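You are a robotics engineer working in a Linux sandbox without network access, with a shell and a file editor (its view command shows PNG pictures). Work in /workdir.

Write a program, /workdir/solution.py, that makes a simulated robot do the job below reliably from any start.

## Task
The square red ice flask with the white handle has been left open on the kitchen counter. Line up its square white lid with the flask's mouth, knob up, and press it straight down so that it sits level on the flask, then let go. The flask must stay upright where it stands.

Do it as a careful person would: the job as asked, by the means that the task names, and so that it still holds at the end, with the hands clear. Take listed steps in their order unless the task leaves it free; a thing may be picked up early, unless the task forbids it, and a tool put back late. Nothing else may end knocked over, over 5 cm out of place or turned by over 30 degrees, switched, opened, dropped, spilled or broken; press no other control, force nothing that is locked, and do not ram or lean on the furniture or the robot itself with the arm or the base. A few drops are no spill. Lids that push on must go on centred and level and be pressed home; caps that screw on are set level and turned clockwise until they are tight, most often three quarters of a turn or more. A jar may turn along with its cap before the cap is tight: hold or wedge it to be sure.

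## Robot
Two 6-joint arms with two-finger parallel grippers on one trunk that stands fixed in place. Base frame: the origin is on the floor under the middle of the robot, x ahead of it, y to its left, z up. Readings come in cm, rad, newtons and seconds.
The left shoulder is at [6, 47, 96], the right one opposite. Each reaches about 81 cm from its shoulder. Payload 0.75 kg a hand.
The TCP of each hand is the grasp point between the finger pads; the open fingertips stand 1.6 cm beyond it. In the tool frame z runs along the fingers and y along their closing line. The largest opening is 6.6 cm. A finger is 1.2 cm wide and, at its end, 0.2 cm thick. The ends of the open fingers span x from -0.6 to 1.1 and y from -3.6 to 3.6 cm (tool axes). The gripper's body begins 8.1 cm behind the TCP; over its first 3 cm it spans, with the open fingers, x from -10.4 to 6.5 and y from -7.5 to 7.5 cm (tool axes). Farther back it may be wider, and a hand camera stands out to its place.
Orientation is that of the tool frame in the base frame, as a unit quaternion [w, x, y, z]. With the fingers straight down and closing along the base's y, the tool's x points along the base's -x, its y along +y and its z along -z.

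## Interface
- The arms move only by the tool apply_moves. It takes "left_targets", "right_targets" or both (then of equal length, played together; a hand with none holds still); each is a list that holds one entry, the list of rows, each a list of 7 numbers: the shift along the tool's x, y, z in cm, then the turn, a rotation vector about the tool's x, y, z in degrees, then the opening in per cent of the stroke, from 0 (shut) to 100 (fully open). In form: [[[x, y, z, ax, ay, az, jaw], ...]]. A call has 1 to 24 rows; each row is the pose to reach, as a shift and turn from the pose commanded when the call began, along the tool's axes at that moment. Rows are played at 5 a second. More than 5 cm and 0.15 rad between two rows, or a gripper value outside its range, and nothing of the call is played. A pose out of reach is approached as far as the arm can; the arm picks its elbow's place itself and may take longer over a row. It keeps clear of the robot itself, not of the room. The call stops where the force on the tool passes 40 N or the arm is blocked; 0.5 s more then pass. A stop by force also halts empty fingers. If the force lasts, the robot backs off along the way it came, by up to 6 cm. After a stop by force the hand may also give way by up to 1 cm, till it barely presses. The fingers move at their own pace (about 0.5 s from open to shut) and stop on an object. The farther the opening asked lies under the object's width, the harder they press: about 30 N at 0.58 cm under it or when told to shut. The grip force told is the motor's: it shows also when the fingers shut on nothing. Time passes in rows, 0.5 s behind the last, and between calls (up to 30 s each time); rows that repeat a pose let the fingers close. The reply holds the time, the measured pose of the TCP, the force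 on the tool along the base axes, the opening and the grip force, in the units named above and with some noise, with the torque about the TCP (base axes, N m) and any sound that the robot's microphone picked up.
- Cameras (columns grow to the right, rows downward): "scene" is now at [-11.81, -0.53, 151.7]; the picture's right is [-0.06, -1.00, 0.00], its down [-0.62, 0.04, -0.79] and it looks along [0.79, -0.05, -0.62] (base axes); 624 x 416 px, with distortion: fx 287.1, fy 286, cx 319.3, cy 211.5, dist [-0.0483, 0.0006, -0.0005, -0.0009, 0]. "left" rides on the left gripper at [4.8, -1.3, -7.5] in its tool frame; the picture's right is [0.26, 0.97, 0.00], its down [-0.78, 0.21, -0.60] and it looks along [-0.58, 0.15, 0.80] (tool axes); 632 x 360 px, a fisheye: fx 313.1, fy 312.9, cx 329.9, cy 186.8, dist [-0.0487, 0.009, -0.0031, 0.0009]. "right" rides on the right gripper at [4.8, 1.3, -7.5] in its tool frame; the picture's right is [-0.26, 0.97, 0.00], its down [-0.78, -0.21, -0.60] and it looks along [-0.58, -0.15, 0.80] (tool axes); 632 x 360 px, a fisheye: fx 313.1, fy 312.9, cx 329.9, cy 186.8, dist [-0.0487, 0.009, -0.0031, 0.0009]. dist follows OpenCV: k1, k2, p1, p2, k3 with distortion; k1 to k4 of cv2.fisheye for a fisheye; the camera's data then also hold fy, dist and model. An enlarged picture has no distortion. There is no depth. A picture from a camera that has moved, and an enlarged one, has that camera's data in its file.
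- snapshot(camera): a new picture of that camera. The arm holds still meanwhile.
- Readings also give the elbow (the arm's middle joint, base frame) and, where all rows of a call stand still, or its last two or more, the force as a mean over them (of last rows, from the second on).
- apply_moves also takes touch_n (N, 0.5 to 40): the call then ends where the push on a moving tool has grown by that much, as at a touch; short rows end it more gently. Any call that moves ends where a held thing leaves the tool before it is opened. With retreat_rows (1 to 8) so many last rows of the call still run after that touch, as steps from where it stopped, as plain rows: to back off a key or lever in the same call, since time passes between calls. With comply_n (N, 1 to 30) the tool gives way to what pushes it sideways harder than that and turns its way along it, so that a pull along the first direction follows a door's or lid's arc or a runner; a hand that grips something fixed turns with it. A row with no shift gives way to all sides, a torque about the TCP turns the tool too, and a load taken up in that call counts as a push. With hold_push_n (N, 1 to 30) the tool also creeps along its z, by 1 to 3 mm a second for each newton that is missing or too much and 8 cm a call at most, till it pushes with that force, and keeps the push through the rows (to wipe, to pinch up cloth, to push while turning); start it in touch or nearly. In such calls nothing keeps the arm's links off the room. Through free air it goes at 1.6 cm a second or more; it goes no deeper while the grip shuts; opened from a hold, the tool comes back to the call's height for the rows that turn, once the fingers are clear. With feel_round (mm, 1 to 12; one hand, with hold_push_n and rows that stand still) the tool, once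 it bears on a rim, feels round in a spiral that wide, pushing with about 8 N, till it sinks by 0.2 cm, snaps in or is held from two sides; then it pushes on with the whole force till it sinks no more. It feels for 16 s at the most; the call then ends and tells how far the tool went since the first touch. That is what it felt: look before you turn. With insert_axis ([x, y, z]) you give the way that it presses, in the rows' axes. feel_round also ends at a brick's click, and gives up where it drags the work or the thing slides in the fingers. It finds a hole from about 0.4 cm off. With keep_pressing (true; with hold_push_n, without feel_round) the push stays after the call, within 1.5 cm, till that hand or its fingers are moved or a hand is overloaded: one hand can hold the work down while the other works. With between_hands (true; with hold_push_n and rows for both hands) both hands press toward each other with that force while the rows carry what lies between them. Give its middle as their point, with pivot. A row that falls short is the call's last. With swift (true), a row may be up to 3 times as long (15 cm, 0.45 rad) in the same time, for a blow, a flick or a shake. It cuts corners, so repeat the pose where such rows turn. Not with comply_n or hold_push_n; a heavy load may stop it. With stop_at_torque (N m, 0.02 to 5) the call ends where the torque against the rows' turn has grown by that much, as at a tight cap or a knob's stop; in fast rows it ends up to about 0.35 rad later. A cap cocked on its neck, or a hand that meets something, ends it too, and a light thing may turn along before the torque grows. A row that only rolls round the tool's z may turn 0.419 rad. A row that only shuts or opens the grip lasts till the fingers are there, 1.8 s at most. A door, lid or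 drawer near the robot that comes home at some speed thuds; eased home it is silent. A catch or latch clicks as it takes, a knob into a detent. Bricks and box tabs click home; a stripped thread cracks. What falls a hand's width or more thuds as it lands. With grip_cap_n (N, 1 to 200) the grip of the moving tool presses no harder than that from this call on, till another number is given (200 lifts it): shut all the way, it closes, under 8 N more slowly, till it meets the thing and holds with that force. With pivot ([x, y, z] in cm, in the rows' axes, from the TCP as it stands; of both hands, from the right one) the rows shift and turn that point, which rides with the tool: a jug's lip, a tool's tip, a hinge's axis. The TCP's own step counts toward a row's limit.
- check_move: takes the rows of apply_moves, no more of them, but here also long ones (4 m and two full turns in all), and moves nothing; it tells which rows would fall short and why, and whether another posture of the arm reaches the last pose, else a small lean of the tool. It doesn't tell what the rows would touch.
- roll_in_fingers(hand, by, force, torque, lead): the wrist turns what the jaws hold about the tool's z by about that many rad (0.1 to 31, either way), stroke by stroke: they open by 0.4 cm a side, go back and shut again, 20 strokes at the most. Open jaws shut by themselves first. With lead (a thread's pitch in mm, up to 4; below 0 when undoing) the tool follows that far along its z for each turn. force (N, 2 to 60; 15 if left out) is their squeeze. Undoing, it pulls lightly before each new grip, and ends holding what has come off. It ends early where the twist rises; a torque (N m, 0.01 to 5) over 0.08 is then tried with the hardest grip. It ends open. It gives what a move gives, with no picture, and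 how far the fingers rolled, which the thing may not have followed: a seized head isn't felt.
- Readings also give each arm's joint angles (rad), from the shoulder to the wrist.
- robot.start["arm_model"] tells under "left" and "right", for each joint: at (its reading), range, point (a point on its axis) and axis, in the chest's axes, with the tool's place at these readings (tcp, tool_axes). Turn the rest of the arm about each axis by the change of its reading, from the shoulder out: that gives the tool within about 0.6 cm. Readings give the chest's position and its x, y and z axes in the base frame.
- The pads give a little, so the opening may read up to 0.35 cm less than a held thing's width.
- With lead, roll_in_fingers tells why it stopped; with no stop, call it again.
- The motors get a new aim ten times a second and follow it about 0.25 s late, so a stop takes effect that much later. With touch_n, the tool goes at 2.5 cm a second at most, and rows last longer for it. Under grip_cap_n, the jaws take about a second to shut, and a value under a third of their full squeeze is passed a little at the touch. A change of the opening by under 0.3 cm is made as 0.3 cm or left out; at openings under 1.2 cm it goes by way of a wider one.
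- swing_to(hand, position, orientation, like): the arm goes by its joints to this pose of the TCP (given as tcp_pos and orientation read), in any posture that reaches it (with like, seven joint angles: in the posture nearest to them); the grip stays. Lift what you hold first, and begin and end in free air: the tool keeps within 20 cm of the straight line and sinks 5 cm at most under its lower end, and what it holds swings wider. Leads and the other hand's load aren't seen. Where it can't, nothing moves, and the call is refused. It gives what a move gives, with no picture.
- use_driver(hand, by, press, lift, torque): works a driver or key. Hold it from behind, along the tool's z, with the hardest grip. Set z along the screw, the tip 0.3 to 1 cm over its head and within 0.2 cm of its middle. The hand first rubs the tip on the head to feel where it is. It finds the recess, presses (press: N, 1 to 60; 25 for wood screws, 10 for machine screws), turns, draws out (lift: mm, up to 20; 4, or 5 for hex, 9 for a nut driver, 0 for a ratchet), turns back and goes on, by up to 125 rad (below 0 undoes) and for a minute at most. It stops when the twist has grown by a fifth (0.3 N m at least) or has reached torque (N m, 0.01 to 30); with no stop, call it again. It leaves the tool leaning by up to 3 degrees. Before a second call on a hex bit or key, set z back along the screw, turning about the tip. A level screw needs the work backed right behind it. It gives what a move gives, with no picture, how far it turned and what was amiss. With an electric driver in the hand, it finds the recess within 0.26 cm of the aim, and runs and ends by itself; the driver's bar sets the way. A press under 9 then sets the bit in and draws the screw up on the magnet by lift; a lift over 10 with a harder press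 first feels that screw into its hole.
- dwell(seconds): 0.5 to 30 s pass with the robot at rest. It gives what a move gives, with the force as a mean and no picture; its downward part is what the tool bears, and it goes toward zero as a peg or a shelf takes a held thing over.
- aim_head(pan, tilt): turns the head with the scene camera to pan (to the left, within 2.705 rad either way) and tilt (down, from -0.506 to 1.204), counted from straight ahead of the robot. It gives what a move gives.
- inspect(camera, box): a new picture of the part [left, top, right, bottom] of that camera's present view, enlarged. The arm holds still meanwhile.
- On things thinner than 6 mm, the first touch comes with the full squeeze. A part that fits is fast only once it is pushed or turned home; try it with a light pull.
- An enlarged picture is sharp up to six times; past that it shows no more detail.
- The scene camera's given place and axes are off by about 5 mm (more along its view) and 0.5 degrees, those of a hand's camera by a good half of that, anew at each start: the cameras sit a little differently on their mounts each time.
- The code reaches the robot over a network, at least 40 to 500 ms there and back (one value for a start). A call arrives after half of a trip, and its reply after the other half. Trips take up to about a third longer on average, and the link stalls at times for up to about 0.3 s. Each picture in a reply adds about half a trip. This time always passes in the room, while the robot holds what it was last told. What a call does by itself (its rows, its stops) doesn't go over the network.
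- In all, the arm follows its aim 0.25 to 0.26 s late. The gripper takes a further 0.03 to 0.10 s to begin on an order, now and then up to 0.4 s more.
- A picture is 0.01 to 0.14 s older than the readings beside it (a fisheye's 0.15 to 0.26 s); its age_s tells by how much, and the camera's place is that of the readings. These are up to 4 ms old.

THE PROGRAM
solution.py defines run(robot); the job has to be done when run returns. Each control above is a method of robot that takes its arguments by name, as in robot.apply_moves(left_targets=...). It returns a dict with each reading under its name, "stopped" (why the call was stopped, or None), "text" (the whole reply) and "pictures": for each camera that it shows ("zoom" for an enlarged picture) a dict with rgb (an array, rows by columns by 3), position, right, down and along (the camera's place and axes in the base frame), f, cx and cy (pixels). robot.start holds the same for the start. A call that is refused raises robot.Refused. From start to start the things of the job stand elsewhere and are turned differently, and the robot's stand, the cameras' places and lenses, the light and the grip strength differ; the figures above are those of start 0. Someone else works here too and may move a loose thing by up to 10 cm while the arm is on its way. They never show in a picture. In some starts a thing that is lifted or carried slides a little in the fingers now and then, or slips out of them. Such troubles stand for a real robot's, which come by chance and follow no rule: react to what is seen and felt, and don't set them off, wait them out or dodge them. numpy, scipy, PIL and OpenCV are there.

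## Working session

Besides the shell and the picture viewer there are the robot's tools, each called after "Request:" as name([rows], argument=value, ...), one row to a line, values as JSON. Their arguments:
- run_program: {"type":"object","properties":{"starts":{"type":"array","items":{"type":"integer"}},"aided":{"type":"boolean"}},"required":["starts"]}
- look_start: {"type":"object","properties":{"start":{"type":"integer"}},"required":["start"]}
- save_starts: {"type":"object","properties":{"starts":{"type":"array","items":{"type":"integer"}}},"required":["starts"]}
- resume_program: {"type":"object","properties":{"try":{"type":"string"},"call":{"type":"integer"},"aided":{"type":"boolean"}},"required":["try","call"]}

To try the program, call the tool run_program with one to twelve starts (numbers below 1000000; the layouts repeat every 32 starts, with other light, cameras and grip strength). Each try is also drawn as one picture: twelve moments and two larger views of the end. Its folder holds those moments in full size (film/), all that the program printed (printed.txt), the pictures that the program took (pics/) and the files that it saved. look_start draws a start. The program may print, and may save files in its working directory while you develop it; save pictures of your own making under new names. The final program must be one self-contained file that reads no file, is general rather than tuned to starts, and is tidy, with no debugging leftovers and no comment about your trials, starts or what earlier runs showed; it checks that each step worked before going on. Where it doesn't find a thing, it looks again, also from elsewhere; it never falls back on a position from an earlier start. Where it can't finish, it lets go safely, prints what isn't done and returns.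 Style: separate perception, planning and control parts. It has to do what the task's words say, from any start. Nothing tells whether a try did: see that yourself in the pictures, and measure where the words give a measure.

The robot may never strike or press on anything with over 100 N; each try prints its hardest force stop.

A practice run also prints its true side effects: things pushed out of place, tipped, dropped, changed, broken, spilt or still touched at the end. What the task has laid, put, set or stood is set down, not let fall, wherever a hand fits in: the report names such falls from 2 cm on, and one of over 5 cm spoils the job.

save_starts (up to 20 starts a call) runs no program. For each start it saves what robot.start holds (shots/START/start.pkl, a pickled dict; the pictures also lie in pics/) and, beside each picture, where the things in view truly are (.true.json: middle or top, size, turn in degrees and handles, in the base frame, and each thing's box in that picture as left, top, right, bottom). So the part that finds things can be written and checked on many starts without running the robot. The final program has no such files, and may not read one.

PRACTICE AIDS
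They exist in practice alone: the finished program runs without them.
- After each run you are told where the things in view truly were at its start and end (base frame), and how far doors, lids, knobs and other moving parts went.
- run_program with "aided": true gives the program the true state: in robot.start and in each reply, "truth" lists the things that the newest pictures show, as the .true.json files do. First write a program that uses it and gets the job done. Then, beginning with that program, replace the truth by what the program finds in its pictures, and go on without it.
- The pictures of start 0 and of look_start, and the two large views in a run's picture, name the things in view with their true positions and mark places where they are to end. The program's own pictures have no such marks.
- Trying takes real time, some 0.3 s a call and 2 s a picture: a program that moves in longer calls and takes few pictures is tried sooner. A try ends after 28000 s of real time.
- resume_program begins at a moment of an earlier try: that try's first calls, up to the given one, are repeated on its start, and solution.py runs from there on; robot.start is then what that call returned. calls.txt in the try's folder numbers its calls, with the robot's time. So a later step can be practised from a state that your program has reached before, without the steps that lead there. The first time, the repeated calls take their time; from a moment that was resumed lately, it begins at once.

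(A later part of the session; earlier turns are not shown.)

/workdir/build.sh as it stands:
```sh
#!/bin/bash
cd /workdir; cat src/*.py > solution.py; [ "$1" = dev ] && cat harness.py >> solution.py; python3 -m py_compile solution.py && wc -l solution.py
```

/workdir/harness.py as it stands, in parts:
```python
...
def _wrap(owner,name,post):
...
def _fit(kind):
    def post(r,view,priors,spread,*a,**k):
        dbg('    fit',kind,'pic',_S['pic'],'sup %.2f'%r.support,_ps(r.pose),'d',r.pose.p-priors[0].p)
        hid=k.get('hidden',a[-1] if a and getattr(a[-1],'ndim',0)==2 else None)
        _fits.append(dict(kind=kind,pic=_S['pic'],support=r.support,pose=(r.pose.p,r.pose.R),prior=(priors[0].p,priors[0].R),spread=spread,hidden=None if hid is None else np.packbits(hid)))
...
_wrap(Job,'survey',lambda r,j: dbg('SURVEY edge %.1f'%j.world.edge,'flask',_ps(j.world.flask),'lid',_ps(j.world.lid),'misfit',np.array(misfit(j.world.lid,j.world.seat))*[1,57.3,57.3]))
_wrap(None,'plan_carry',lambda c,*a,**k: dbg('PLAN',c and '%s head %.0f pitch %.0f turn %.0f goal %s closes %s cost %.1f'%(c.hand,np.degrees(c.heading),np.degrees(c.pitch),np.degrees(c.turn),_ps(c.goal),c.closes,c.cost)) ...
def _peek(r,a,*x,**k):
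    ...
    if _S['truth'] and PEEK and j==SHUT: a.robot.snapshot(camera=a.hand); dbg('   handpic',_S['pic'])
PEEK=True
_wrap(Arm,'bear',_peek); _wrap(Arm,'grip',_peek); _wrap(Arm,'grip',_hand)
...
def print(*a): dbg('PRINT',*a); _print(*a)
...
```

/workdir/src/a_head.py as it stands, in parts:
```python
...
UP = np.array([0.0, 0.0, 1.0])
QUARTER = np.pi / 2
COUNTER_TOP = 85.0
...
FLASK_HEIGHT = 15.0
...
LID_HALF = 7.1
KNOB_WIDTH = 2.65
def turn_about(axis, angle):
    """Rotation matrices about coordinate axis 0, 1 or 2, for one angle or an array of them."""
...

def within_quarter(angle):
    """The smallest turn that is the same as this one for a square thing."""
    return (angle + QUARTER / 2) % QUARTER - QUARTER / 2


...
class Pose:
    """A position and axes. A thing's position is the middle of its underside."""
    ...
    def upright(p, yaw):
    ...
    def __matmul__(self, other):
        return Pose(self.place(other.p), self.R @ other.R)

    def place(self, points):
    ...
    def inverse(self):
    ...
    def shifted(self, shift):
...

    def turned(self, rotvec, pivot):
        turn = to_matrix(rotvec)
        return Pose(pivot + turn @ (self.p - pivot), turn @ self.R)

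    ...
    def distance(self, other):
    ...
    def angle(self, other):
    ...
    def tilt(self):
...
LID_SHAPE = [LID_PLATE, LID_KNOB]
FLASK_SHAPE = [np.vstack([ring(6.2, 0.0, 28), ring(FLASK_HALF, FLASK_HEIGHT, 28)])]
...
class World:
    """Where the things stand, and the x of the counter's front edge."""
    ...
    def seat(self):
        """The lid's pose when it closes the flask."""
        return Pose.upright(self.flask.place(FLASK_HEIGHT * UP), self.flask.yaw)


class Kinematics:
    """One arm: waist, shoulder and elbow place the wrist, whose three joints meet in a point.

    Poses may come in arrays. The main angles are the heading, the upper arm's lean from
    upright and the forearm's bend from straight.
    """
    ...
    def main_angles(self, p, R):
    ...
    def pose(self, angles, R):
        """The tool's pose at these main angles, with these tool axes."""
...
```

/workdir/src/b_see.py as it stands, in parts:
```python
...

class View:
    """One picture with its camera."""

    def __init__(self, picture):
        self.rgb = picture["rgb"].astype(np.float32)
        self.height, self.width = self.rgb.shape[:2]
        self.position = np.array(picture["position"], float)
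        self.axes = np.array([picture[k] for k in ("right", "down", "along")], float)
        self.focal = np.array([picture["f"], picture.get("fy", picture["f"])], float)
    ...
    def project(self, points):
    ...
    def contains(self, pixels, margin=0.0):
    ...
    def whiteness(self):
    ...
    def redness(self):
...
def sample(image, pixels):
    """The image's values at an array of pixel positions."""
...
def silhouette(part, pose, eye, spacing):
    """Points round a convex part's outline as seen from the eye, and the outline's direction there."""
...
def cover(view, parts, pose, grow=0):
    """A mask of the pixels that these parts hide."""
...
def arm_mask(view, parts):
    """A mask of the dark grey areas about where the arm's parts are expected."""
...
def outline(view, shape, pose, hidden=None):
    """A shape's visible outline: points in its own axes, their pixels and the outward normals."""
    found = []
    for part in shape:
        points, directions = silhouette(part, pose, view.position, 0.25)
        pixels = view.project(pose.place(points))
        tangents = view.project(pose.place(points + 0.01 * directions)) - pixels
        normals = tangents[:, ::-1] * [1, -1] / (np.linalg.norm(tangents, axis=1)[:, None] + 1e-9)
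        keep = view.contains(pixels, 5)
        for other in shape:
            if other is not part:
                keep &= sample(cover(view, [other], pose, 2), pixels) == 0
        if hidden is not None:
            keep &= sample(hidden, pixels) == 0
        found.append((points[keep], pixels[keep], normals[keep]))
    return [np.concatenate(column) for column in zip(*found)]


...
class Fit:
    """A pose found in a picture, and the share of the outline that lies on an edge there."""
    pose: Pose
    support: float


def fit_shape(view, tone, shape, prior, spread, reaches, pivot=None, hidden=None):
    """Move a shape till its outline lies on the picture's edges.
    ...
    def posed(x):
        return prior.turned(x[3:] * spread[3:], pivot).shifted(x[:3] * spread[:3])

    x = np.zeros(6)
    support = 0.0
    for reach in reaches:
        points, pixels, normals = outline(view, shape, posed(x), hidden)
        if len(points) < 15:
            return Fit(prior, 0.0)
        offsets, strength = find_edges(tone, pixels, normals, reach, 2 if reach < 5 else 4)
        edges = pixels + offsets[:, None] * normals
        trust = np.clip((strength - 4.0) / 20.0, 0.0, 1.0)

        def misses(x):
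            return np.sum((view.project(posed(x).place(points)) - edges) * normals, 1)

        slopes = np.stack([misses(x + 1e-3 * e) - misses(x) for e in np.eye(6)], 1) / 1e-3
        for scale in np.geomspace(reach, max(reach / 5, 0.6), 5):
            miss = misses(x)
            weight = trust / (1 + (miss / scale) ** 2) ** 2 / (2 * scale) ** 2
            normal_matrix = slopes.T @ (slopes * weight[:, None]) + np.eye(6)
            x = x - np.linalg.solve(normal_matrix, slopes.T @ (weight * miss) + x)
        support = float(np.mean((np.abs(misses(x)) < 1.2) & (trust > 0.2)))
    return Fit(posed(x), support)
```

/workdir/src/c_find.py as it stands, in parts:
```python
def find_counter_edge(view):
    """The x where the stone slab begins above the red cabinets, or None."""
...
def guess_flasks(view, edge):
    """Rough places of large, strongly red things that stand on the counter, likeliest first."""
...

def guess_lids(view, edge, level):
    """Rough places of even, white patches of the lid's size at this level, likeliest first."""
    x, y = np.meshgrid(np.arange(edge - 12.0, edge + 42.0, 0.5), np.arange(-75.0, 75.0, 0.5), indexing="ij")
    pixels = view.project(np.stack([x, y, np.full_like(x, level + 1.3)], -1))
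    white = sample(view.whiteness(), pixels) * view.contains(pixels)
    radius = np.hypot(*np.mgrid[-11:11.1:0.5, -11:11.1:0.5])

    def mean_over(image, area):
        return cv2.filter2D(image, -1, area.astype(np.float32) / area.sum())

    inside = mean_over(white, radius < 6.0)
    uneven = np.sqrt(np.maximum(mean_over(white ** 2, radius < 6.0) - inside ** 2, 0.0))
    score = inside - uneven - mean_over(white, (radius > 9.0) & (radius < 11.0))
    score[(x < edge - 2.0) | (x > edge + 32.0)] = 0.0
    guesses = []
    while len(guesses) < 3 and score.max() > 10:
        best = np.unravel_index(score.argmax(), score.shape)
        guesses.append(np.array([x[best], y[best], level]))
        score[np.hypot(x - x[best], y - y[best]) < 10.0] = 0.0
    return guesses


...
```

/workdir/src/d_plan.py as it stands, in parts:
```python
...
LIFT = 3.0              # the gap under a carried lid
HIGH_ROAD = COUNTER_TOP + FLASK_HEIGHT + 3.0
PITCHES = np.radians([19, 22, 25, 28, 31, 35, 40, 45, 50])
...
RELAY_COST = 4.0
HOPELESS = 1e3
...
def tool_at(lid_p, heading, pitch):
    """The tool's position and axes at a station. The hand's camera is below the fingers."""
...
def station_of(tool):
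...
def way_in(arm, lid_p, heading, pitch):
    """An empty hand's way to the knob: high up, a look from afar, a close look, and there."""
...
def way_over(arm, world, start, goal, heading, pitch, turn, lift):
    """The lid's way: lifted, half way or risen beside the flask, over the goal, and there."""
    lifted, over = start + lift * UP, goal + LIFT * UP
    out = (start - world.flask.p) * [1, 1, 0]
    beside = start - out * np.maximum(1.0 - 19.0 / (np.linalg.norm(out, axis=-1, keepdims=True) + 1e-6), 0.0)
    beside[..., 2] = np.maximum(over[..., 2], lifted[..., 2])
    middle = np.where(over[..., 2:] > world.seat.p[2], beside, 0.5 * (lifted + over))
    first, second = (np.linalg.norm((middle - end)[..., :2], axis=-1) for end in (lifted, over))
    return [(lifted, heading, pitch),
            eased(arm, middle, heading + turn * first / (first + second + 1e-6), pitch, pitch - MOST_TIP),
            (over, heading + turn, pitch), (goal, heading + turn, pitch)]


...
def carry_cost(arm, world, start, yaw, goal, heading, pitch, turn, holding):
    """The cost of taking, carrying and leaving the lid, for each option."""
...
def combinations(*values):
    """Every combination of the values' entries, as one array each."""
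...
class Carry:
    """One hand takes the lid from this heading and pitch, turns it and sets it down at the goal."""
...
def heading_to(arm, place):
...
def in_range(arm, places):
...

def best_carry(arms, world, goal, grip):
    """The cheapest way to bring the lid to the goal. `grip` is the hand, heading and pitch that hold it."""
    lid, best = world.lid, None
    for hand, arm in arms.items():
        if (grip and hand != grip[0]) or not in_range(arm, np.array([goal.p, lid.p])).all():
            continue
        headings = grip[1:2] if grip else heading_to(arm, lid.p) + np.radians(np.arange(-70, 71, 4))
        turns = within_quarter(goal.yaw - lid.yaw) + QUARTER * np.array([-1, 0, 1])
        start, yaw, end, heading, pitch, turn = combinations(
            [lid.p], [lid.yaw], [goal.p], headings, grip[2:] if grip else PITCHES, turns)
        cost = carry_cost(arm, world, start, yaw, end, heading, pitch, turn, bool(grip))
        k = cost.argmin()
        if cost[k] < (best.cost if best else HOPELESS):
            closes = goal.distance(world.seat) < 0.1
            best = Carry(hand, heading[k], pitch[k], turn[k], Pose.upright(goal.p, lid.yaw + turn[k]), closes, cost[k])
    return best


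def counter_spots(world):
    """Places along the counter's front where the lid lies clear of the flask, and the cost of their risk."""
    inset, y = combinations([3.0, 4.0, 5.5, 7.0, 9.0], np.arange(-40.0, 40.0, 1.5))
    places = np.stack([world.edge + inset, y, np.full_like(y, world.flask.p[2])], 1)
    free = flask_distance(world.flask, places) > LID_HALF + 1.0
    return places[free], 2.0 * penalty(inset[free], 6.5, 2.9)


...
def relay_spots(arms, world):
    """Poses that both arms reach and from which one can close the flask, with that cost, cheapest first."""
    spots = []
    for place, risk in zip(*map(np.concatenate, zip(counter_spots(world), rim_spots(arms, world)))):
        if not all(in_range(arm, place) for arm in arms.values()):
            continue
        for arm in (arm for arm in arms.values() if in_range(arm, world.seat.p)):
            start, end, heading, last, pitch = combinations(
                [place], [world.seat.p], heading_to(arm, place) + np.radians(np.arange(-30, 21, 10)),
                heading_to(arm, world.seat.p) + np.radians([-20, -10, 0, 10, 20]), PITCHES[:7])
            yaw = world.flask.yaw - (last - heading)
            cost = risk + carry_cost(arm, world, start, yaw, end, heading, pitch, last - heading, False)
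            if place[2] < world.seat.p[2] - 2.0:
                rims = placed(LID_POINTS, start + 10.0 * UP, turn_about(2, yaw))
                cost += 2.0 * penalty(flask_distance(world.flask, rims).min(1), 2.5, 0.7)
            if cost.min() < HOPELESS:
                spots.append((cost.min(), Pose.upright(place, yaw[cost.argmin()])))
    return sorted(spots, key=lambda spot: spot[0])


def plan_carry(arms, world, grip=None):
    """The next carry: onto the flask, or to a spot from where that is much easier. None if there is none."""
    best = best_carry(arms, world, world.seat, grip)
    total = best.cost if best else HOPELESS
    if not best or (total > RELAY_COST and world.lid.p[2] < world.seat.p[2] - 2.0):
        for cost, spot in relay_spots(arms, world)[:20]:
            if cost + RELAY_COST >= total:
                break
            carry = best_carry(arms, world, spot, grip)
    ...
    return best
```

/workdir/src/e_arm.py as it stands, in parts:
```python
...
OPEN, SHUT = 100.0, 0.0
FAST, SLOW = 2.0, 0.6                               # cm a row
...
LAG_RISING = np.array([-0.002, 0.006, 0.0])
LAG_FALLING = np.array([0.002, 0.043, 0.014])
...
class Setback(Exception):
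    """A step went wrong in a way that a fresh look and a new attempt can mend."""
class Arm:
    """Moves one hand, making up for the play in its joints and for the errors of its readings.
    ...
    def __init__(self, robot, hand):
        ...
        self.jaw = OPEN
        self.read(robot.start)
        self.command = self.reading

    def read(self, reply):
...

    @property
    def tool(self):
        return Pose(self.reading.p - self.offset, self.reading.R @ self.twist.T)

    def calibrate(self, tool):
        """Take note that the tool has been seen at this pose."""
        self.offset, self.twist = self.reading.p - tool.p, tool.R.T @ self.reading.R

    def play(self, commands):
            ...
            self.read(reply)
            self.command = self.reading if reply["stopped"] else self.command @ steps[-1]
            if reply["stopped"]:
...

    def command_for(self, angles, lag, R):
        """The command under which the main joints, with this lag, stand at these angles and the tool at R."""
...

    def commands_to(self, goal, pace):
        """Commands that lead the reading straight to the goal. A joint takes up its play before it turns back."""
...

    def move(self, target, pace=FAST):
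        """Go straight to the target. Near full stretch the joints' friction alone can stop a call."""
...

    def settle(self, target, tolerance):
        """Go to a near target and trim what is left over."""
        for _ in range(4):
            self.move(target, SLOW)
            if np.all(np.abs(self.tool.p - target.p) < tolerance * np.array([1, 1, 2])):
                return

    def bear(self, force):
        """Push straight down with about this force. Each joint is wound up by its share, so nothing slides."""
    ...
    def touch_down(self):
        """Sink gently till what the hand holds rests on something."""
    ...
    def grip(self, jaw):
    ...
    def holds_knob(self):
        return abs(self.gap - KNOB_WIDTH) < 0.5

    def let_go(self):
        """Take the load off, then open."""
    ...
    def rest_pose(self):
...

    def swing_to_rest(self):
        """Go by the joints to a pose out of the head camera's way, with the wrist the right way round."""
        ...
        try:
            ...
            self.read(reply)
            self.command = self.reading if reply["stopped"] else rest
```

```bash
cd /workdir && cp -r src /tmp/src_v1 && python3 - <<'E'
def sub(p,*pairs):
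    s=open(p).read()
    for a,b in pairs:
        assert s.count(a)==1,(p,a,s.count(a)); s=s.replace(a,b)
    open(p,'w').write(s)
sub('src/a_head.py',
("""def within_quarter(""","""def squared(matrix):
    \"\"\"This rotation matrix without its rounding errors.\"\"\"
    return Rotation.from_matrix(matrix).as_matrix()


def within_quarter("""),
("Pose(self.place(other.p), self.R @ other.R)","Pose(self.place(other.p), squared(self.R @ other.R))"),
("""    def turned(self, rotvec, pivot):""","""    def at_height(self, z, eye):
        \"\"\"This pose, moved along the line of sight from the eye till it is at that height.\"\"\"
        ray = self.p - eye
        return self.shifted(ray * (z - self.p[2]) / ray[2])

    def turned(self, rotvec, pivot):"""),
)
sub('src/b_see.py',
("""    \"\"\"A pose found in a picture, and the share of the outline that lies on an edge there.\"\"\"
    pose: Pose
    support: float
""","""    \"\"\"A pose found in a picture, the share of its visible outline that lies on an edge, and that outline's length.\"\"\"
    pose: Pose
    support: float
    visible: float
"""),
("return Fit(prior, 0.0)","return Fit(prior, 0.0, 0.0)"),
("return Fit(posed(x), support)","return Fit(posed(x), support, OUTLINE_STEP * len(points))"),
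("silhouette(part, pose, view.position, 0.25)","silhouette(part, pose, view.position, OUTLINE_STEP)"),
("class View:","OUTLINE_STEP = 0.25\n\n\nclass View:"),
)
s=open('src/c_find.py').read()
a=s.index('def guess_lids'); 
s=s[:a]+'''def guess_lids(view, edge):
    """Rough places of even, white patches of the lid's size, on the counter or at the rim's height, likeliest first."""
    x, y = np.meshgrid(np.arange(edge - 12.0, edge + 42.0, 0.5), np.arange(-75.0, 75.0, 0.5), indexing="ij")
    radius = np.hypot(*np.mgrid[-11:11.1:0.5, -11:11.1:0.5])

    def mean_over(image, area):
        return cv2.filter2D(image, -1, area.astype(np.float32) / area.sum())

    guesses = []
    for level in (COUNTER_TOP, COUNTER_TOP + FLASK_HEIGHT):
        pixels = view.project(np.stack([x, y, np.full_like(x, level + 1.3)], -1))
        white = sample(view.whiteness(), pixels) * view.contains(pixels)
        inside = mean_over(white, radius < 6.0)
        uneven = np.sqrt(np.maximum(mean_over(white ** 2, radius < 6.0) - inside ** 2, 0.0))
        score = inside - uneven - mean_over(white, (radius > 9.0) & (radius < 11.0))
        score[(x < edge - 2.0) | (x > edge + 32.0)] = 0.0
        for _ in range(3):
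            best = np.unravel_index(score.argmax(), score.shape)
            if score[best] > 10:
                guesses.append((score[best], np.array([x[best], y[best], level])))
            score[np.hypot(x - x[best], y - y[best]) < 10.0] = 0.0
    return [place for _, place in sorted(guesses, key=lambda guess: -guess[0])]


# How far a fit may stray from where a thing is expected: along x, y, z, then about them.
STANDING = (2.0, 2.0, 1.0, 0.01, 0.01, 0.3)
SLIDING = (2.0, 2.0, 0.03, 0.002, 0.002, 0.3)
LYING = (2.0, 2.0, 1.0, 0.03, 0.03, 0.3)
HELD = (1.0, 1.0, 0.6, 0.06, 0.06, 0.12)
FROM_THE_HAND = (1.0, 1.0, 1.0, 0.07, 0.07, 0.07)

SEARCHES = ((40, 30, 20, 10, 5, 3, 3), (10, 5, 3, 3))
SURE = 0.7              # the support from which a fit is believed


def best_fit(view, tone, shape, priors, spread, pivot, hidden):
    fits = [fit_shape(view, tone, shape, prior, spread, search, pivot, hidden) for prior in priors for search in SEARCHES]
    return max(fits, key=lambda fit: fit.support)


def any_way_round(pose):
    """A square thing's pose, turned in steps through a quarter turn."""
    return [pose.turned(yaw * UP, pose.p) for yaw in np.arange(4) * QUARTER / 4]


def round_about(pose, step):
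    """A pose and its neighbours along each axis."""
    return [pose] + [pose.shifted(step * way * [1.0, 1.0, 0.6]) for way in np.vstack([np.eye(3), -np.eye(3)])]


def fit_flask(view, priors, spread, hidden):
    return best_fit(view, view.redness(), FLASK_SHAPE, priors, spread, None, hidden)


def fit_lid(view, priors, spread, pivot=None, hidden=None):
    """Fit the lid, and start afresh from round about the result while that leaves doubt."""
    fit = best_fit(view, view.whiteness(), LID_SHAPE, priors, spread, pivot, hidden)
    for step in (1.6, 1.0, 0.6):
        if fit.support < 0.93:
            centre = priors[0] if len(priors) == 1 and step > 1.0 else fit.pose
            other = best_fit(view, view.whiteness(), LID_SHAPE, round_about(centre, step), spread, pivot, hidden)
            fit = other if other.support > fit.support + 0.02 else fit
    return fit


def misfit(thing, goal):
    """How far a square thing is from its goal: sideways, in its turn, and in its tilt."""
    return np.linalg.norm((thing.p - goal.p)[:2]), abs(within_quarter(thing.yaw - goal.yaw)), thing.tilt


def is_within(thing, goal, tolerance):
    return bool(np.all(np.array(misfit(thing, goal)) < tolerance))


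'''
open('src/c_find.py','w').write(s)

sub('src/d_plan.py',
('''    """The lid's way: lifted, half way or risen beside the flask, over the goal, and there."""
    lifted, over = start + lift * UP, goal + LIFT * UP
    out = (start - world.flask.p) * [1, 1, 0]
    beside = start - out * np.maximum(1.0 - 19.0 / (np.linalg.norm(out, axis=-1, keepdims=True) + 1e-6), 0.0)
    beside[..., 2] = np.maximum(over[..., 2], lifted[..., 2])
    middle = np.where(over[..., 2:] > world.seat.p[2], beside, 0.5 * (lifted + over))
''','''    """The lid's way: lifted, half way or beside the flask, over the goal, and there."""
    lifted, over = start + lift * UP, goal + LIFT * UP
    high = np.maximum(lifted[..., 2:], over[..., 2:])
    out = (np.where(lifted[..., 2:] < high, start, goal) - world.flask.p) * [1, 1, 0]
    beside = world.flask.p + out * np.minimum(PASSING / (np.linalg.norm(out, axis=-1, keepdims=True) + 1e-6), 1.0)
    middle = np.where(high > world.seat.p[2], beside * [1, 1, 0] + high * UP, 0.5 * (lifted + over))
'''),
("HIGH_ROAD =","PASSING = 19.0          # how far from the flask's middle the lid rises or sinks\nHIGH_ROAD ="),
)
s=open('src/d_plan.py').read()
a=s.index('def best_carry'); b=s.index('def counter_spots')
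s=s[:a]+'''def best_carry(arms, world, goal):
    """The cheapest way to bring the lid to the goal, or None."""
    lid, best = world.lid, None
    for hand, arm in arms.items():
        if not in_range(arm, np.array([goal.p, lid.p])).all():
            continue
        start, yaw, end, heading, pitch, turn = combinations(
            [lid.p], [lid.yaw], [goal.p], heading_to(arm, lid.p) + np.radians(np.arange(-70, 71, 4)), PITCHES,
            within_quarter(goal.yaw - lid.yaw) + QUARTER * np.array([-1, 0, 1]))
        cost = carry_cost(arm, world, start, yaw, end, heading, pitch, turn, False)
        k = cost.argmin()
        if cost[k] < (best.cost if best else HOPELESS):
            closes = goal.distance(world.seat) < 0.1
            best = Carry(hand, heading[k], pitch[k], turn[k], Pose.upright(goal.p, lid.yaw + turn[k]), closes, cost[k])
    return best


'''+s[b:]
s=s.replace('''def counter_spots(world):
    """Places along the counter's front where the lid lies clear of the flask, and the cost of their risk."""
    inset, y = combinations([3.0, 4.0, 5.5, 7.0, 9.0], np.arange(-40.0, 40.0, 1.5))''','''def counter_spots(world, gap=1.0):
    """Places along the counter's front where the lid lies clear of the flask, and the cost of their risk."""
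    inset, y = combinations([3.0, 4.0, 5.5, 7.0, 9.0], np.arange(-49.0, 49.0, 1.5))''').replace("> LID_HALF + 1.0","> LID_HALF + gap")
a=s.index('def plan_carry')
s=s[:a]+'''def plan_carry(arms, world):
    """The next carry: onto the flask, or to a spot from where that is much easier. None if there is none."""
    best = best_carry(arms, world, world.seat)
    total = best.cost if best else HOPELESS
    if not best or (total > RELAY_COST and not world.is_high(world.lid)):
        for cost, spot in relay_spots(arms, world)[:20]:
            if cost + RELAY_COST >= total:
                break
            carry = best_carry(arms, world, spot)
            if carry and carry.cost + cost + RELAY_COST < total:
                best, total = carry, carry.cost + cost + RELAY_COST
    return best


def plan_parking(hand, arm, world, heading, pitch):
    """The easiest carry of the held lid to the counter, so far from the flask that it may have been moved."""
    lid = world.lid
    places, risks = counter_spots(world, 13.0)
    start, yaw, spot, heading, pitch, turn = combinations(
        [lid.p], [lid.yaw], np.arange(len(places)), [heading], [pitch], np.radians(np.arange(-45, 46, 15)))
    cost = (risks[spot] + 0.05 * np.linalg.norm(places[spot] - start, axis=1)
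            + carry_cost(arm, world, start, yaw, places[spot], heading, pitch, turn, True))
    k = cost.argmin()
    return Carry(hand, heading[k], pitch[k], turn[k], Pose.upright(places[spot[k]], lid.yaw + turn[k]), False, cost[k])


'''
s=s.replace("if place[2] < world.seat.p[2] - 2.0:","if not world.is_high(place):").replace("not world.is_high(world.lid)","not world.is_high(world.lid.p)")
open('src/d_plan.py','w').write(s)
sub('src/a_head.py',("""self.flask.yaw)


class Kin""","""self.flask.yaw)

    def is_high(self, place):
        \"\"\"Whether a lid there is about level with the rim or above it.\"\"\"
        return place[2] > self.seat.p[2] - 2.0


class Kin"""))
E
sed -n '/^def way_over/,/^def along/p' src/d_plan.py
```

```text
def way_over(arm, world, start, goal, heading, pitch, turn, lift):
    """The lid's way: lifted, half way or beside the flask, over the goal, and there."""
    lifted, over = start + lift * UP, goal + LIFT * UP
    high = np.maximum(lifted[..., 2:], over[..., 2:])
    out = (np.where(lifted[..., 2:] < high, start, goal) - world.flask.p) * [1, 1, 0]
    beside = world.flask.p + out * np.minimum(PASSING / (np.linalg.norm(out, axis=-1, keepdims=True) + 1e-6), 1.0)
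    middle = np.where(high > world.seat.p[2], beside * [1, 1, 0] + high * UP, 0.5 * (lifted + over))
    first, second = (np.linalg.norm((middle - end)[..., :2], axis=-1) for end in (lifted, over))
    return [(lifted, heading, pitch),
            eased(arm, middle, heading + turn * first / (first + second + 1e-6), pitch, pitch - MOST_TIP),
            (over, heading + turn, pitch), (goal, heading + turn, pitch)]


def along(way):
```

```bash
cd /workdir && python3 - <<'E'
def sub(p,*pairs):
    s=open(p).read()
    for a,b in pairs:
        assert s.count(a)==1,(p,a,s.count(a)); s=s.replace(a,b)
    open(p,'w').write(s)
sub('src/d_plan.py',
('''    """The lid's way: lifted, half way or beside the flask, over the goal, and there."""
    lifted, over = start + lift * UP, goal + LIFT * UP
    high = np.maximum(lifted[..., 2:], over[..., 2:])
    out = (np.where(lifted[..., 2:] < high, start, goal) - world.flask.p) * [1, 1, 0]
    beside = world.flask.p + out * np.minimum(PASSING / (np.linalg.norm(out, axis=-1, keepdims=True) + 1e-6), 1.0)
    middle = np.where(high > world.seat.p[2], beside * [1, 1, 0] + high * UP, 0.5 * (lifted + over))
''','''    """The lid's way: lifted, under way, over the goal, and there. It changes its level well beside the flask."""
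    lifted, over = start + lift * UP, goal + LIFT * UP
    climb = (over - lifted)[..., 2:]
    out = (start - world.flask.p) * [1, 1, 0]
    beside = lifted - out * np.maximum(1.0 - PASSING / (np.linalg.norm(out, axis=-1, keepdims=True) + 1e-6), 0.0)
    middle = np.select([climb > 5.0, climb < -5.0], [beside + climb * UP, over - climb * UP], 0.5 * (lifted + over))
'''),("the lid rises or sinks","the lid rises"))
sub('src/e_arm.py',
("self.reading.p - tool.p, tool.R.T @ self.reading.R","self.reading.p - tool.p, squared(tool.R.T @ self.reading.R)"),
("""        self.read(robot.start)
        self.command = self.reading
""","""        self.read(robot.start)
        self.command = self.holding_command()
"""),
("self.command = self.reading if reply[\"stopped\"] else self.command @ steps[-1]","self.command = self.holding_command() if reply[\"stopped\"] else self.command @ steps[-1]"),
("self.command = self.reading if reply[\"stopped\"] else rest","self.command = self.holding_command() if reply[\"stopped\"] else rest"),
("""    def commands_to(""","""    def holding_command(self):
        \"\"\"The command that the robot holds after a stop: it just bears the arm's weight.\"\"\"
        angles = self.model.main_angles(self.reading.p, self.reading.R)
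        return self.command_for(angles, 0.5 * (LAG_RISING + LAG_FALLING), self.reading.R)

    def commands_to("""),
("""    def settle(self, target, tolerance):
        \"\"\"Go to a near target and trim what is left over.\"\"\"
        for _ in range(4):
            self.move(target, SLOW)
            if np.all(np.abs(self.tool.p - target.p) < tolerance * np.array([1, 1, 2])):
                return
""","""    def settle(self, target):
        \"\"\"Go to a near target and trim what is left over sideways.\"\"\"
        for _ in range(3):
            self.move(target, SLOW)
            if np.all(np.abs(self.tool.p - target.p) < [0.12, 0.12, 0.7]):
                return
"""),
("""        return abs(self.gap - KNOB_WIDTH) < 0.5
""","""        return self.jaw == SHUT and abs(self.gap - KNOB_WIDTH) < 0.5
"""),
("""    def swing_to_rest(self):""","""    def lookout_pose(self, edge):
        \"\"\"A pose from which the hand's camera looks along the counter from this arm's side.\"\"\"
        side = np.sign(self.model.shoulder[1])
        return Pose(np.array([edge - 2.0, 30.0 * side, 113.0]), turn_about(2, -0.8 * side) @ turn_about(1, QUARTER + np.radians(72)))

    def swing_to_rest(self):"""),
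)
E
cat > src/f_job.py <<'E'
# ======================================================================================
# Control: the cameras
# ======================================================================================

class Eyes:
    """Takes pictures and finds the things in them."""

    def __init__(self, robot):
        self.robot = robot
        self.wide = {}
        self.first_flask = None     # keeps a flask's height and tilt as the head camera sees them

    def turn_head(self, pan, tilt):
        self.robot.aim_head(pan=pan, tilt=tilt)

    def picture(self, camera="scene"):
        self.wide[camera] = View(self.robot.snapshot(camera=camera)["pictures"][camera])
        return self.wide[camera]

    def close_up(self, centre, half, camera="scene"):
        """An enlarged picture of what lies within `half` of the centre. The camera hasn't moved since its last picture."""
        wide = self.wide[camera]
        size = np.array([wide.width, wide.height])
        span = np.minimum(wide.focal[0] * half / np.linalg.norm(centre - wide.position) * size / wide.height, size / 2)
        middle = np.clip(wide.project(centre), span, size - span)
        box = np.round(np.r_[middle - span, middle + span]).astype(int).tolist()
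        return View(self.robot.inspect(camera=camera, box=box)["pictures"]["zoom"])

    def sight_flask(self, priors, spread, lid, arm_parts=()):
        """Fit the flask in a close-up, leaving out what the lid and an arm hide."""
        view = self.close_up(priors[0].p + 9.0 * UP, 14.0)
        return fit_flask(view, priors, spread, cover(view, LID_SHAPE, lid, 5) | arm_mask(view, arm_parts))

    def find_flask(self, edge, lid):
        """The flask's pose, sought in the head camera's last picture, or None."""
        for place in guess_flasks(self.wide["scene"], edge):
            known = self.first_flask
            prior = Pose(np.r_[place[:2], known.p[2]], known.R) if known else Pose.upright(place, 0.0)
            fit = self.sight_flask(any_way_round(prior), SLIDING if known else STANDING, lid)
            if fit.support > SURE:
                self.first_flask = known or fit.pose
                return fit.pose
        return None

    def find_lid(self, edge, camera="scene"):
        """The lid's pose, sought in this camera's last picture, or None."""
        for place in guess_lids(self.wide[camera], edge):
            view = self.close_up(place + 2.0 * UP, 10.0, camera)
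            fit = fit_lid(view, any_way_round(Pose.upright(place, 0.0)), LYING)
            if fit.support > SURE:
                return fit.pose
        return None

    def rested(self, lid, height):
        """A lid's pose from the head camera, made exact if the lid is seen about at this height."""
        return lid.at_height(height, self.wide["scene"].position) if abs(lid.p[2] - height) < 0.6 else lid


# ======================================================================================
# Control: the job
# ======================================================================================

HEAD_AIMS = [(0.0, 0.70), (0.4, 0.8), (-0.4, 0.8)]
ROUNDS = 10
PRESS_FORCE = 26.0

# Tolerances: sideways, turn, tilt.
ROUGHLY = (0.8, np.radians(6), np.radians(4))
LINED_UP = (0.18, np.radians(1.5), np.radians(2.5))
SEATED = (0.35, np.radians(3), np.radians(2.5))


class Unfinished(Exception):
    """The job can't be done."""


class Job:
    def __init__(self, robot):
        self.arms = {hand: Arm(robot, hand) for hand in ("left", "right")}
        self.eyes = Eyes(robot)
        self.world = None
        self.in_hand = None     # the held lid's pose in the tool's axes

    def close_flask(self):
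        for arm in self.arms.values():
            arm.swing_to_rest()
        self.survey()
        for _ in range(ROUNDS):
            carry = plan_carry({hand: arm.model for hand, arm in self.arms.items()}, self.world)
            if carry is None:
                raise Unfinished("neither arm can bring the lid to the flask")
            pressed = self.attempt(self.arms[carry.hand], carry)
            self.survey()
            if pressed and self.is_seated(self.world.lid):
                return
        raise Unfinished("the lid doesn't sit squarely on the flask")

    def is_seated(self, lid):
        return is_within(lid, self.world.seat, SEATED) and abs(lid.p[2] - self.world.seat.p[2]) < 0.1

    def attempt(self, arm, carry):
        """Do one carry and end with the hand empty and at rest. True if the lid has been pressed onto the flask."""
        try:
            self.take(arm, carry)
            self.fly(arm, carry, self.world.lid.p, LIFT)
            lid = self.set_down(arm, carry.goal, LINED_UP if carry.closes else ROUGHLY)
            return carry.closes and self.is_seated(lid) and self.press(arm)
        except Setback as setback:
            print(f"Starting afresh: {setback}.")
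            if arm.holds_knob():
                self.park(arm, carry.pitch)
            return False
        finally:
            self.withdraw(arm)

    # ---------------------------------------------------------------------------- looking

    def survey(self):
        """Find the counter's edge, the lid and the flask, with both hands out of the way."""
        for find_lid in (self.eyes.find_lid, self.look_out):
            for aim in HEAD_AIMS:
                self.eyes.turn_head(*aim)
                wide = self.eyes.picture()
                edge = self.world.edge if self.world else find_counter_edge(wide)
                lid = edge and find_lid(edge)
                flask = lid and self.eyes.find_flask(edge, lid)
                if flask:
                    self.world = World(edge, flask, self.eyes.rested(lid, flask.p[2] + FLASK_HEIGHT))
                    return
        raise Unfinished("the flask, or its lid with the knob up, is nowhere to be seen")

    def look_out(self, edge):
        """Seek the lid with the hands' cameras, from either side. Its pose, or None."""
        for arm in self.arms.values():
            arm.move(arm.lookout_pose(edge))
            self.eyes.picture(arm.hand)
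            lid = self.eyes.find_lid(edge, arm.hand)
            lid = lid and arm.tool @ arm.reading.inverse() @ lid
            arm.move(arm.rest_pose())
            if lid:
                return lid
        return None

    def sight_lying_lid(self, arm):
        """Learn from the hand's camera where the tool is, relative to the lying lid."""
        lid = self.world.lid
        expected = arm.reading @ arm.tool.inverse() @ lid
        fit = fit_lid(self.eyes.picture(arm.hand), [expected], FROM_THE_HAND, arm.reading.p)
        if fit.support < SURE or fit.pose.distance(expected) > 3.2:
            raise Setback("the lid isn't where it was")
        arm.calibrate(lid @ fit.pose.inverse() @ arm.reading)

    def sight_held_lid(self, arm, height=None):
        """Learn from the head camera where the held lid is. `height` is that of what it should rest on."""
        lid = arm.tool @ self.in_hand
        view = self.eyes.close_up(lid.p, 10.0)
        fit = fit_lid(view, [lid], HELD, arm.tool.p, arm_mask(view, arm.shape))
        if fit.support > SURE:
            lid = fit.pose if height is None else self.eyes.rested(fit.pose, height)
            arm.calibrate(self.tool_for(lid))
        return lid

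    def check_flask(self, arm):
        """Make sure, as far as the arm and the held lid leave it in sight, that the flask is still in its place."""
        flask = self.world.flask
        fit = self.eyes.sight_flask([flask], SLIDING, arm.tool @ self.in_hand, arm.shape)
        gone = fit.support < 0.4 and fit.visible > 15.0
        if gone or (fit.support > SURE and not is_within(fit.pose, flask, ROUGHLY)):
            raise Setback("the flask isn't where it was")

    # ---------------------------------------------------------------------------- handling

    def tool_for(self, lid):
        return lid @ self.in_hand.inverse()

    def take(self, arm, carry):
        """Go in to the knob, guided by the hand's camera, and grip it."""
        lid = self.world.lid
        high, far, near, there = (Pose(*tool_at(*s)) for s in way_in(arm.model, lid.p, carry.heading, carry.pitch))
        arm.move(high)
        arm.move(far)
        self.sight_lying_lid(arm)
        for _ in range(3):
            arm.move(near, SLOW)
            self.sight_lying_lid(arm)
            if arm.tool.distance(near) < 0.9 and arm.tool.angle(near) < np.radians(3):
                break
        arm.move(there.shifted(0.4 * UP), SLOW)
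        arm.touch_down()
        self.in_hand = arm.tool.inverse() @ lid
        arm.bear(-2.0)
        arm.grip(SHUT)
        if not arm.holds_knob():
            raise Setback("the fingers have missed the knob")

    def fly(self, arm, carry, start, lift):
        """Carry the lid till it hangs over its goal."""
        way = way_over(arm.model, self.world, start, carry.goal.p, carry.heading, carry.pitch, carry.turn, lift)
        lifted, middle, over, _ = (Pose(*tool_at(*station)) for station in way)
        arm.move(lifted, 1.0)
        if lift:
            self.sight_held_lid(arm)
            self.check_flask(arm)
        arm.move(middle, 1.5)
        arm.move(over, 1.5)

    def set_down(self, arm, goal, tolerance):
        """Line the lid up over its goal and lower it straight down till it rests. Its pose then."""
        for attempt in range(4):
            if attempt:
                arm.move(arm.tool.shifted(1.5 * UP), SLOW)
            self.line_up(arm, goal, tolerance)
            self.check_flask(arm)
            arm.move(self.tool_for(goal.shifted(0.2 * UP)), SLOW)
            arm.touch_down()
            lid = self.sight_held_lid(arm, goal.p[2])
            if is_within(lid, goal, np.array(tolerance) * (1.2 + 0.2 * attempt)) and lid.p[2] < goal.p[2] + 0.1:
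                break
        return lid

    def line_up(self, arm, goal, tolerance):
        """Bring the held lid right over its goal, a finger's width above it."""
        for _ in range(4):
            lid = self.sight_held_lid(arm)
            if is_within(lid, goal, tolerance) and lid.p[2] < goal.p[2] + 2.0:
                return
            arm.settle(self.tool_for(goal.shifted(1.3 * UP)))

    def press(self, arm):
        """Press the resting lid down. True if the force has been reached."""
        for force in (0.5 * PRESS_FORCE, PRESS_FORCE):
            stopped = not arm.bear(force)
        return stopped or arm.push > 0.8 * PRESS_FORCE

    def park(self, arm, pitch):
        """Put the held lid down on the counter: right below, or from above the rim well aside of the flask."""
        place, heading, _ = station_of(arm.tool)
        lid = Pose.upright(place, (arm.tool @ self.in_hand).yaw)
        if self.world.is_high(place):
            start = np.r_[place[:2], self.world.seat.p[2] + LIFT]
            world = World(self.world.edge, self.world.flask, Pose(start, lid.R))
            carry = plan_parking(arm.hand, arm.model, world, heading, pitch)
            self.fly(arm, carry, start, 0.0)
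            lid = carry.goal
        arm.move(self.tool_for(Pose(np.r_[lid.p[:2], self.world.flask.p[2] + 0.5], lid.R)), SLOW)
        arm.touch_down()

    def withdraw(self, arm):
        """Let go, back away from the knob and return to rest."""
        if arm.jaw == SHUT:
            arm.let_go()
        place, heading, pitch = station_of(arm.tool)
        for station in way_in(arm.model, place, heading, pitch)[2::-1]:
            arm.move(Pose(*tool_at(*station)))
        arm.move(arm.rest_pose())


def run(robot):
    try:
        Job(robot).close_flask()
        print("The lid is pressed onto the flask.")
    except (Unfinished, Setback, robot.Refused) as trouble:
        print(f"The flask is not closed: {trouble}.")
E
python3 - <<'E'
p='/workdir/src/e_arm.py'; s=open(p).read()
s=s.replace('''    def calibrate(self, tool):''','''    @property
    def shape(self):
        return self.model.shape(self.tool)

    def calibrate(self, tool):''')
open(p,'w').write(s)
p='/workdir/harness.py'; s=open(p).read()
s=s.replace("'sup %.2f'%r.support,","'sup %.2f vis %.0f'%(r.support,r.visible),")
s=s.replace("_wrap(None,'plan_carry',lambda","for _n in ('plan_carry','plan_parking'): _wrap(None,_n,lambda")
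s=s.replace("PEEK=True","PEEK=False")
open(p,'w').write(s)
E
./build.sh dev; python3 tplan.py | sed 's/\[ /[/g' | cut -c1-200 | grep -E "RIM|NONE"
```

```text
1227 solution.py
3 e49.3 1.9s l RIM3.5 h-5(22) p28 tip0 t-35 c2.0 wr [48.3 48.  47.6 49.1 49.4 53.4 56.9 55.9] | r CLOSE h51(10) p25 tip0 t-3 c1.3 wr [53.3 56.2 53.9 55.1 56.  56.2 56.5 55.5]
8 e55.1 2.0s l RIM4.5 h-53(-22) p22 tip0 t4 c17.3 wr [47.7 47.3 45.9 47.6 47.7 52.6 59.2 58.3] | r CLOSE h28(-10) p31 tip0 t-4 c0.2 wr [50.2 53.9 52.  53.  54.1 54.4 54.8 53.7]
11 e49.7 1.5s l RIM2.5 h-49(-22) p28 tip0 t-3 c2.5 wr [46.2 45.6 45.1 46.6 46.9 51.2 57.3 56.3] | r CLOSE h31(-10) p28 tip3 t8 c1.5 wr [53.5 56.4 54.9 56.  57.1 56.2 57.  56. ]
14 e50.0 2.2s l RIM3.5 h-51(-22) p28 tip0 t-4 c1.8 wr [46.5 45.9 45.4 47.  47.2 52.2 56.8 55.8] | r CLOSE h19(-22) p35 tip0 t-3 c0.1 wr [50.9 53.9 52.9 53.6 54.8 54.9 55.  53.8]
17 e50.6 1.6s l RIM3.5 h-8(18) p28 tip0 t-17 c2.9 wr [47.2 47.  46.7 48.3 48.5 52.7 57.5 56.5] | r CLOSE h32(-10) p25 tip3 t7 c2.4 wr [54.  56.  54.8 55.9 56.9 56.2 57.  56.1]
18 e50.0 2.0s l RIM3.5 h1(26) p28 tip0 t-43 c2.5 wr [48.1 47.4 46.8 48.3 48.5 53.3 57.3 56.3] | r CLOSE h35(-6) p28 tip0 t7 c0.3 wr [51.3 55.1 52.5 53.6 54.7 54.7 55.  54. ]
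31 e51.9 2.0s l RIM4.5 h-40(-14) p25 tip0 t-9 c11.0 wr [43.3 42.8 41.8 43.6 43.8 51.  58.5 57.5] | r CLOSE h37(-2) p28 tip0 t-4 c0.8 wr [52.  56.  53.5 54.6 55.6 56.  56.3 55.3]
```

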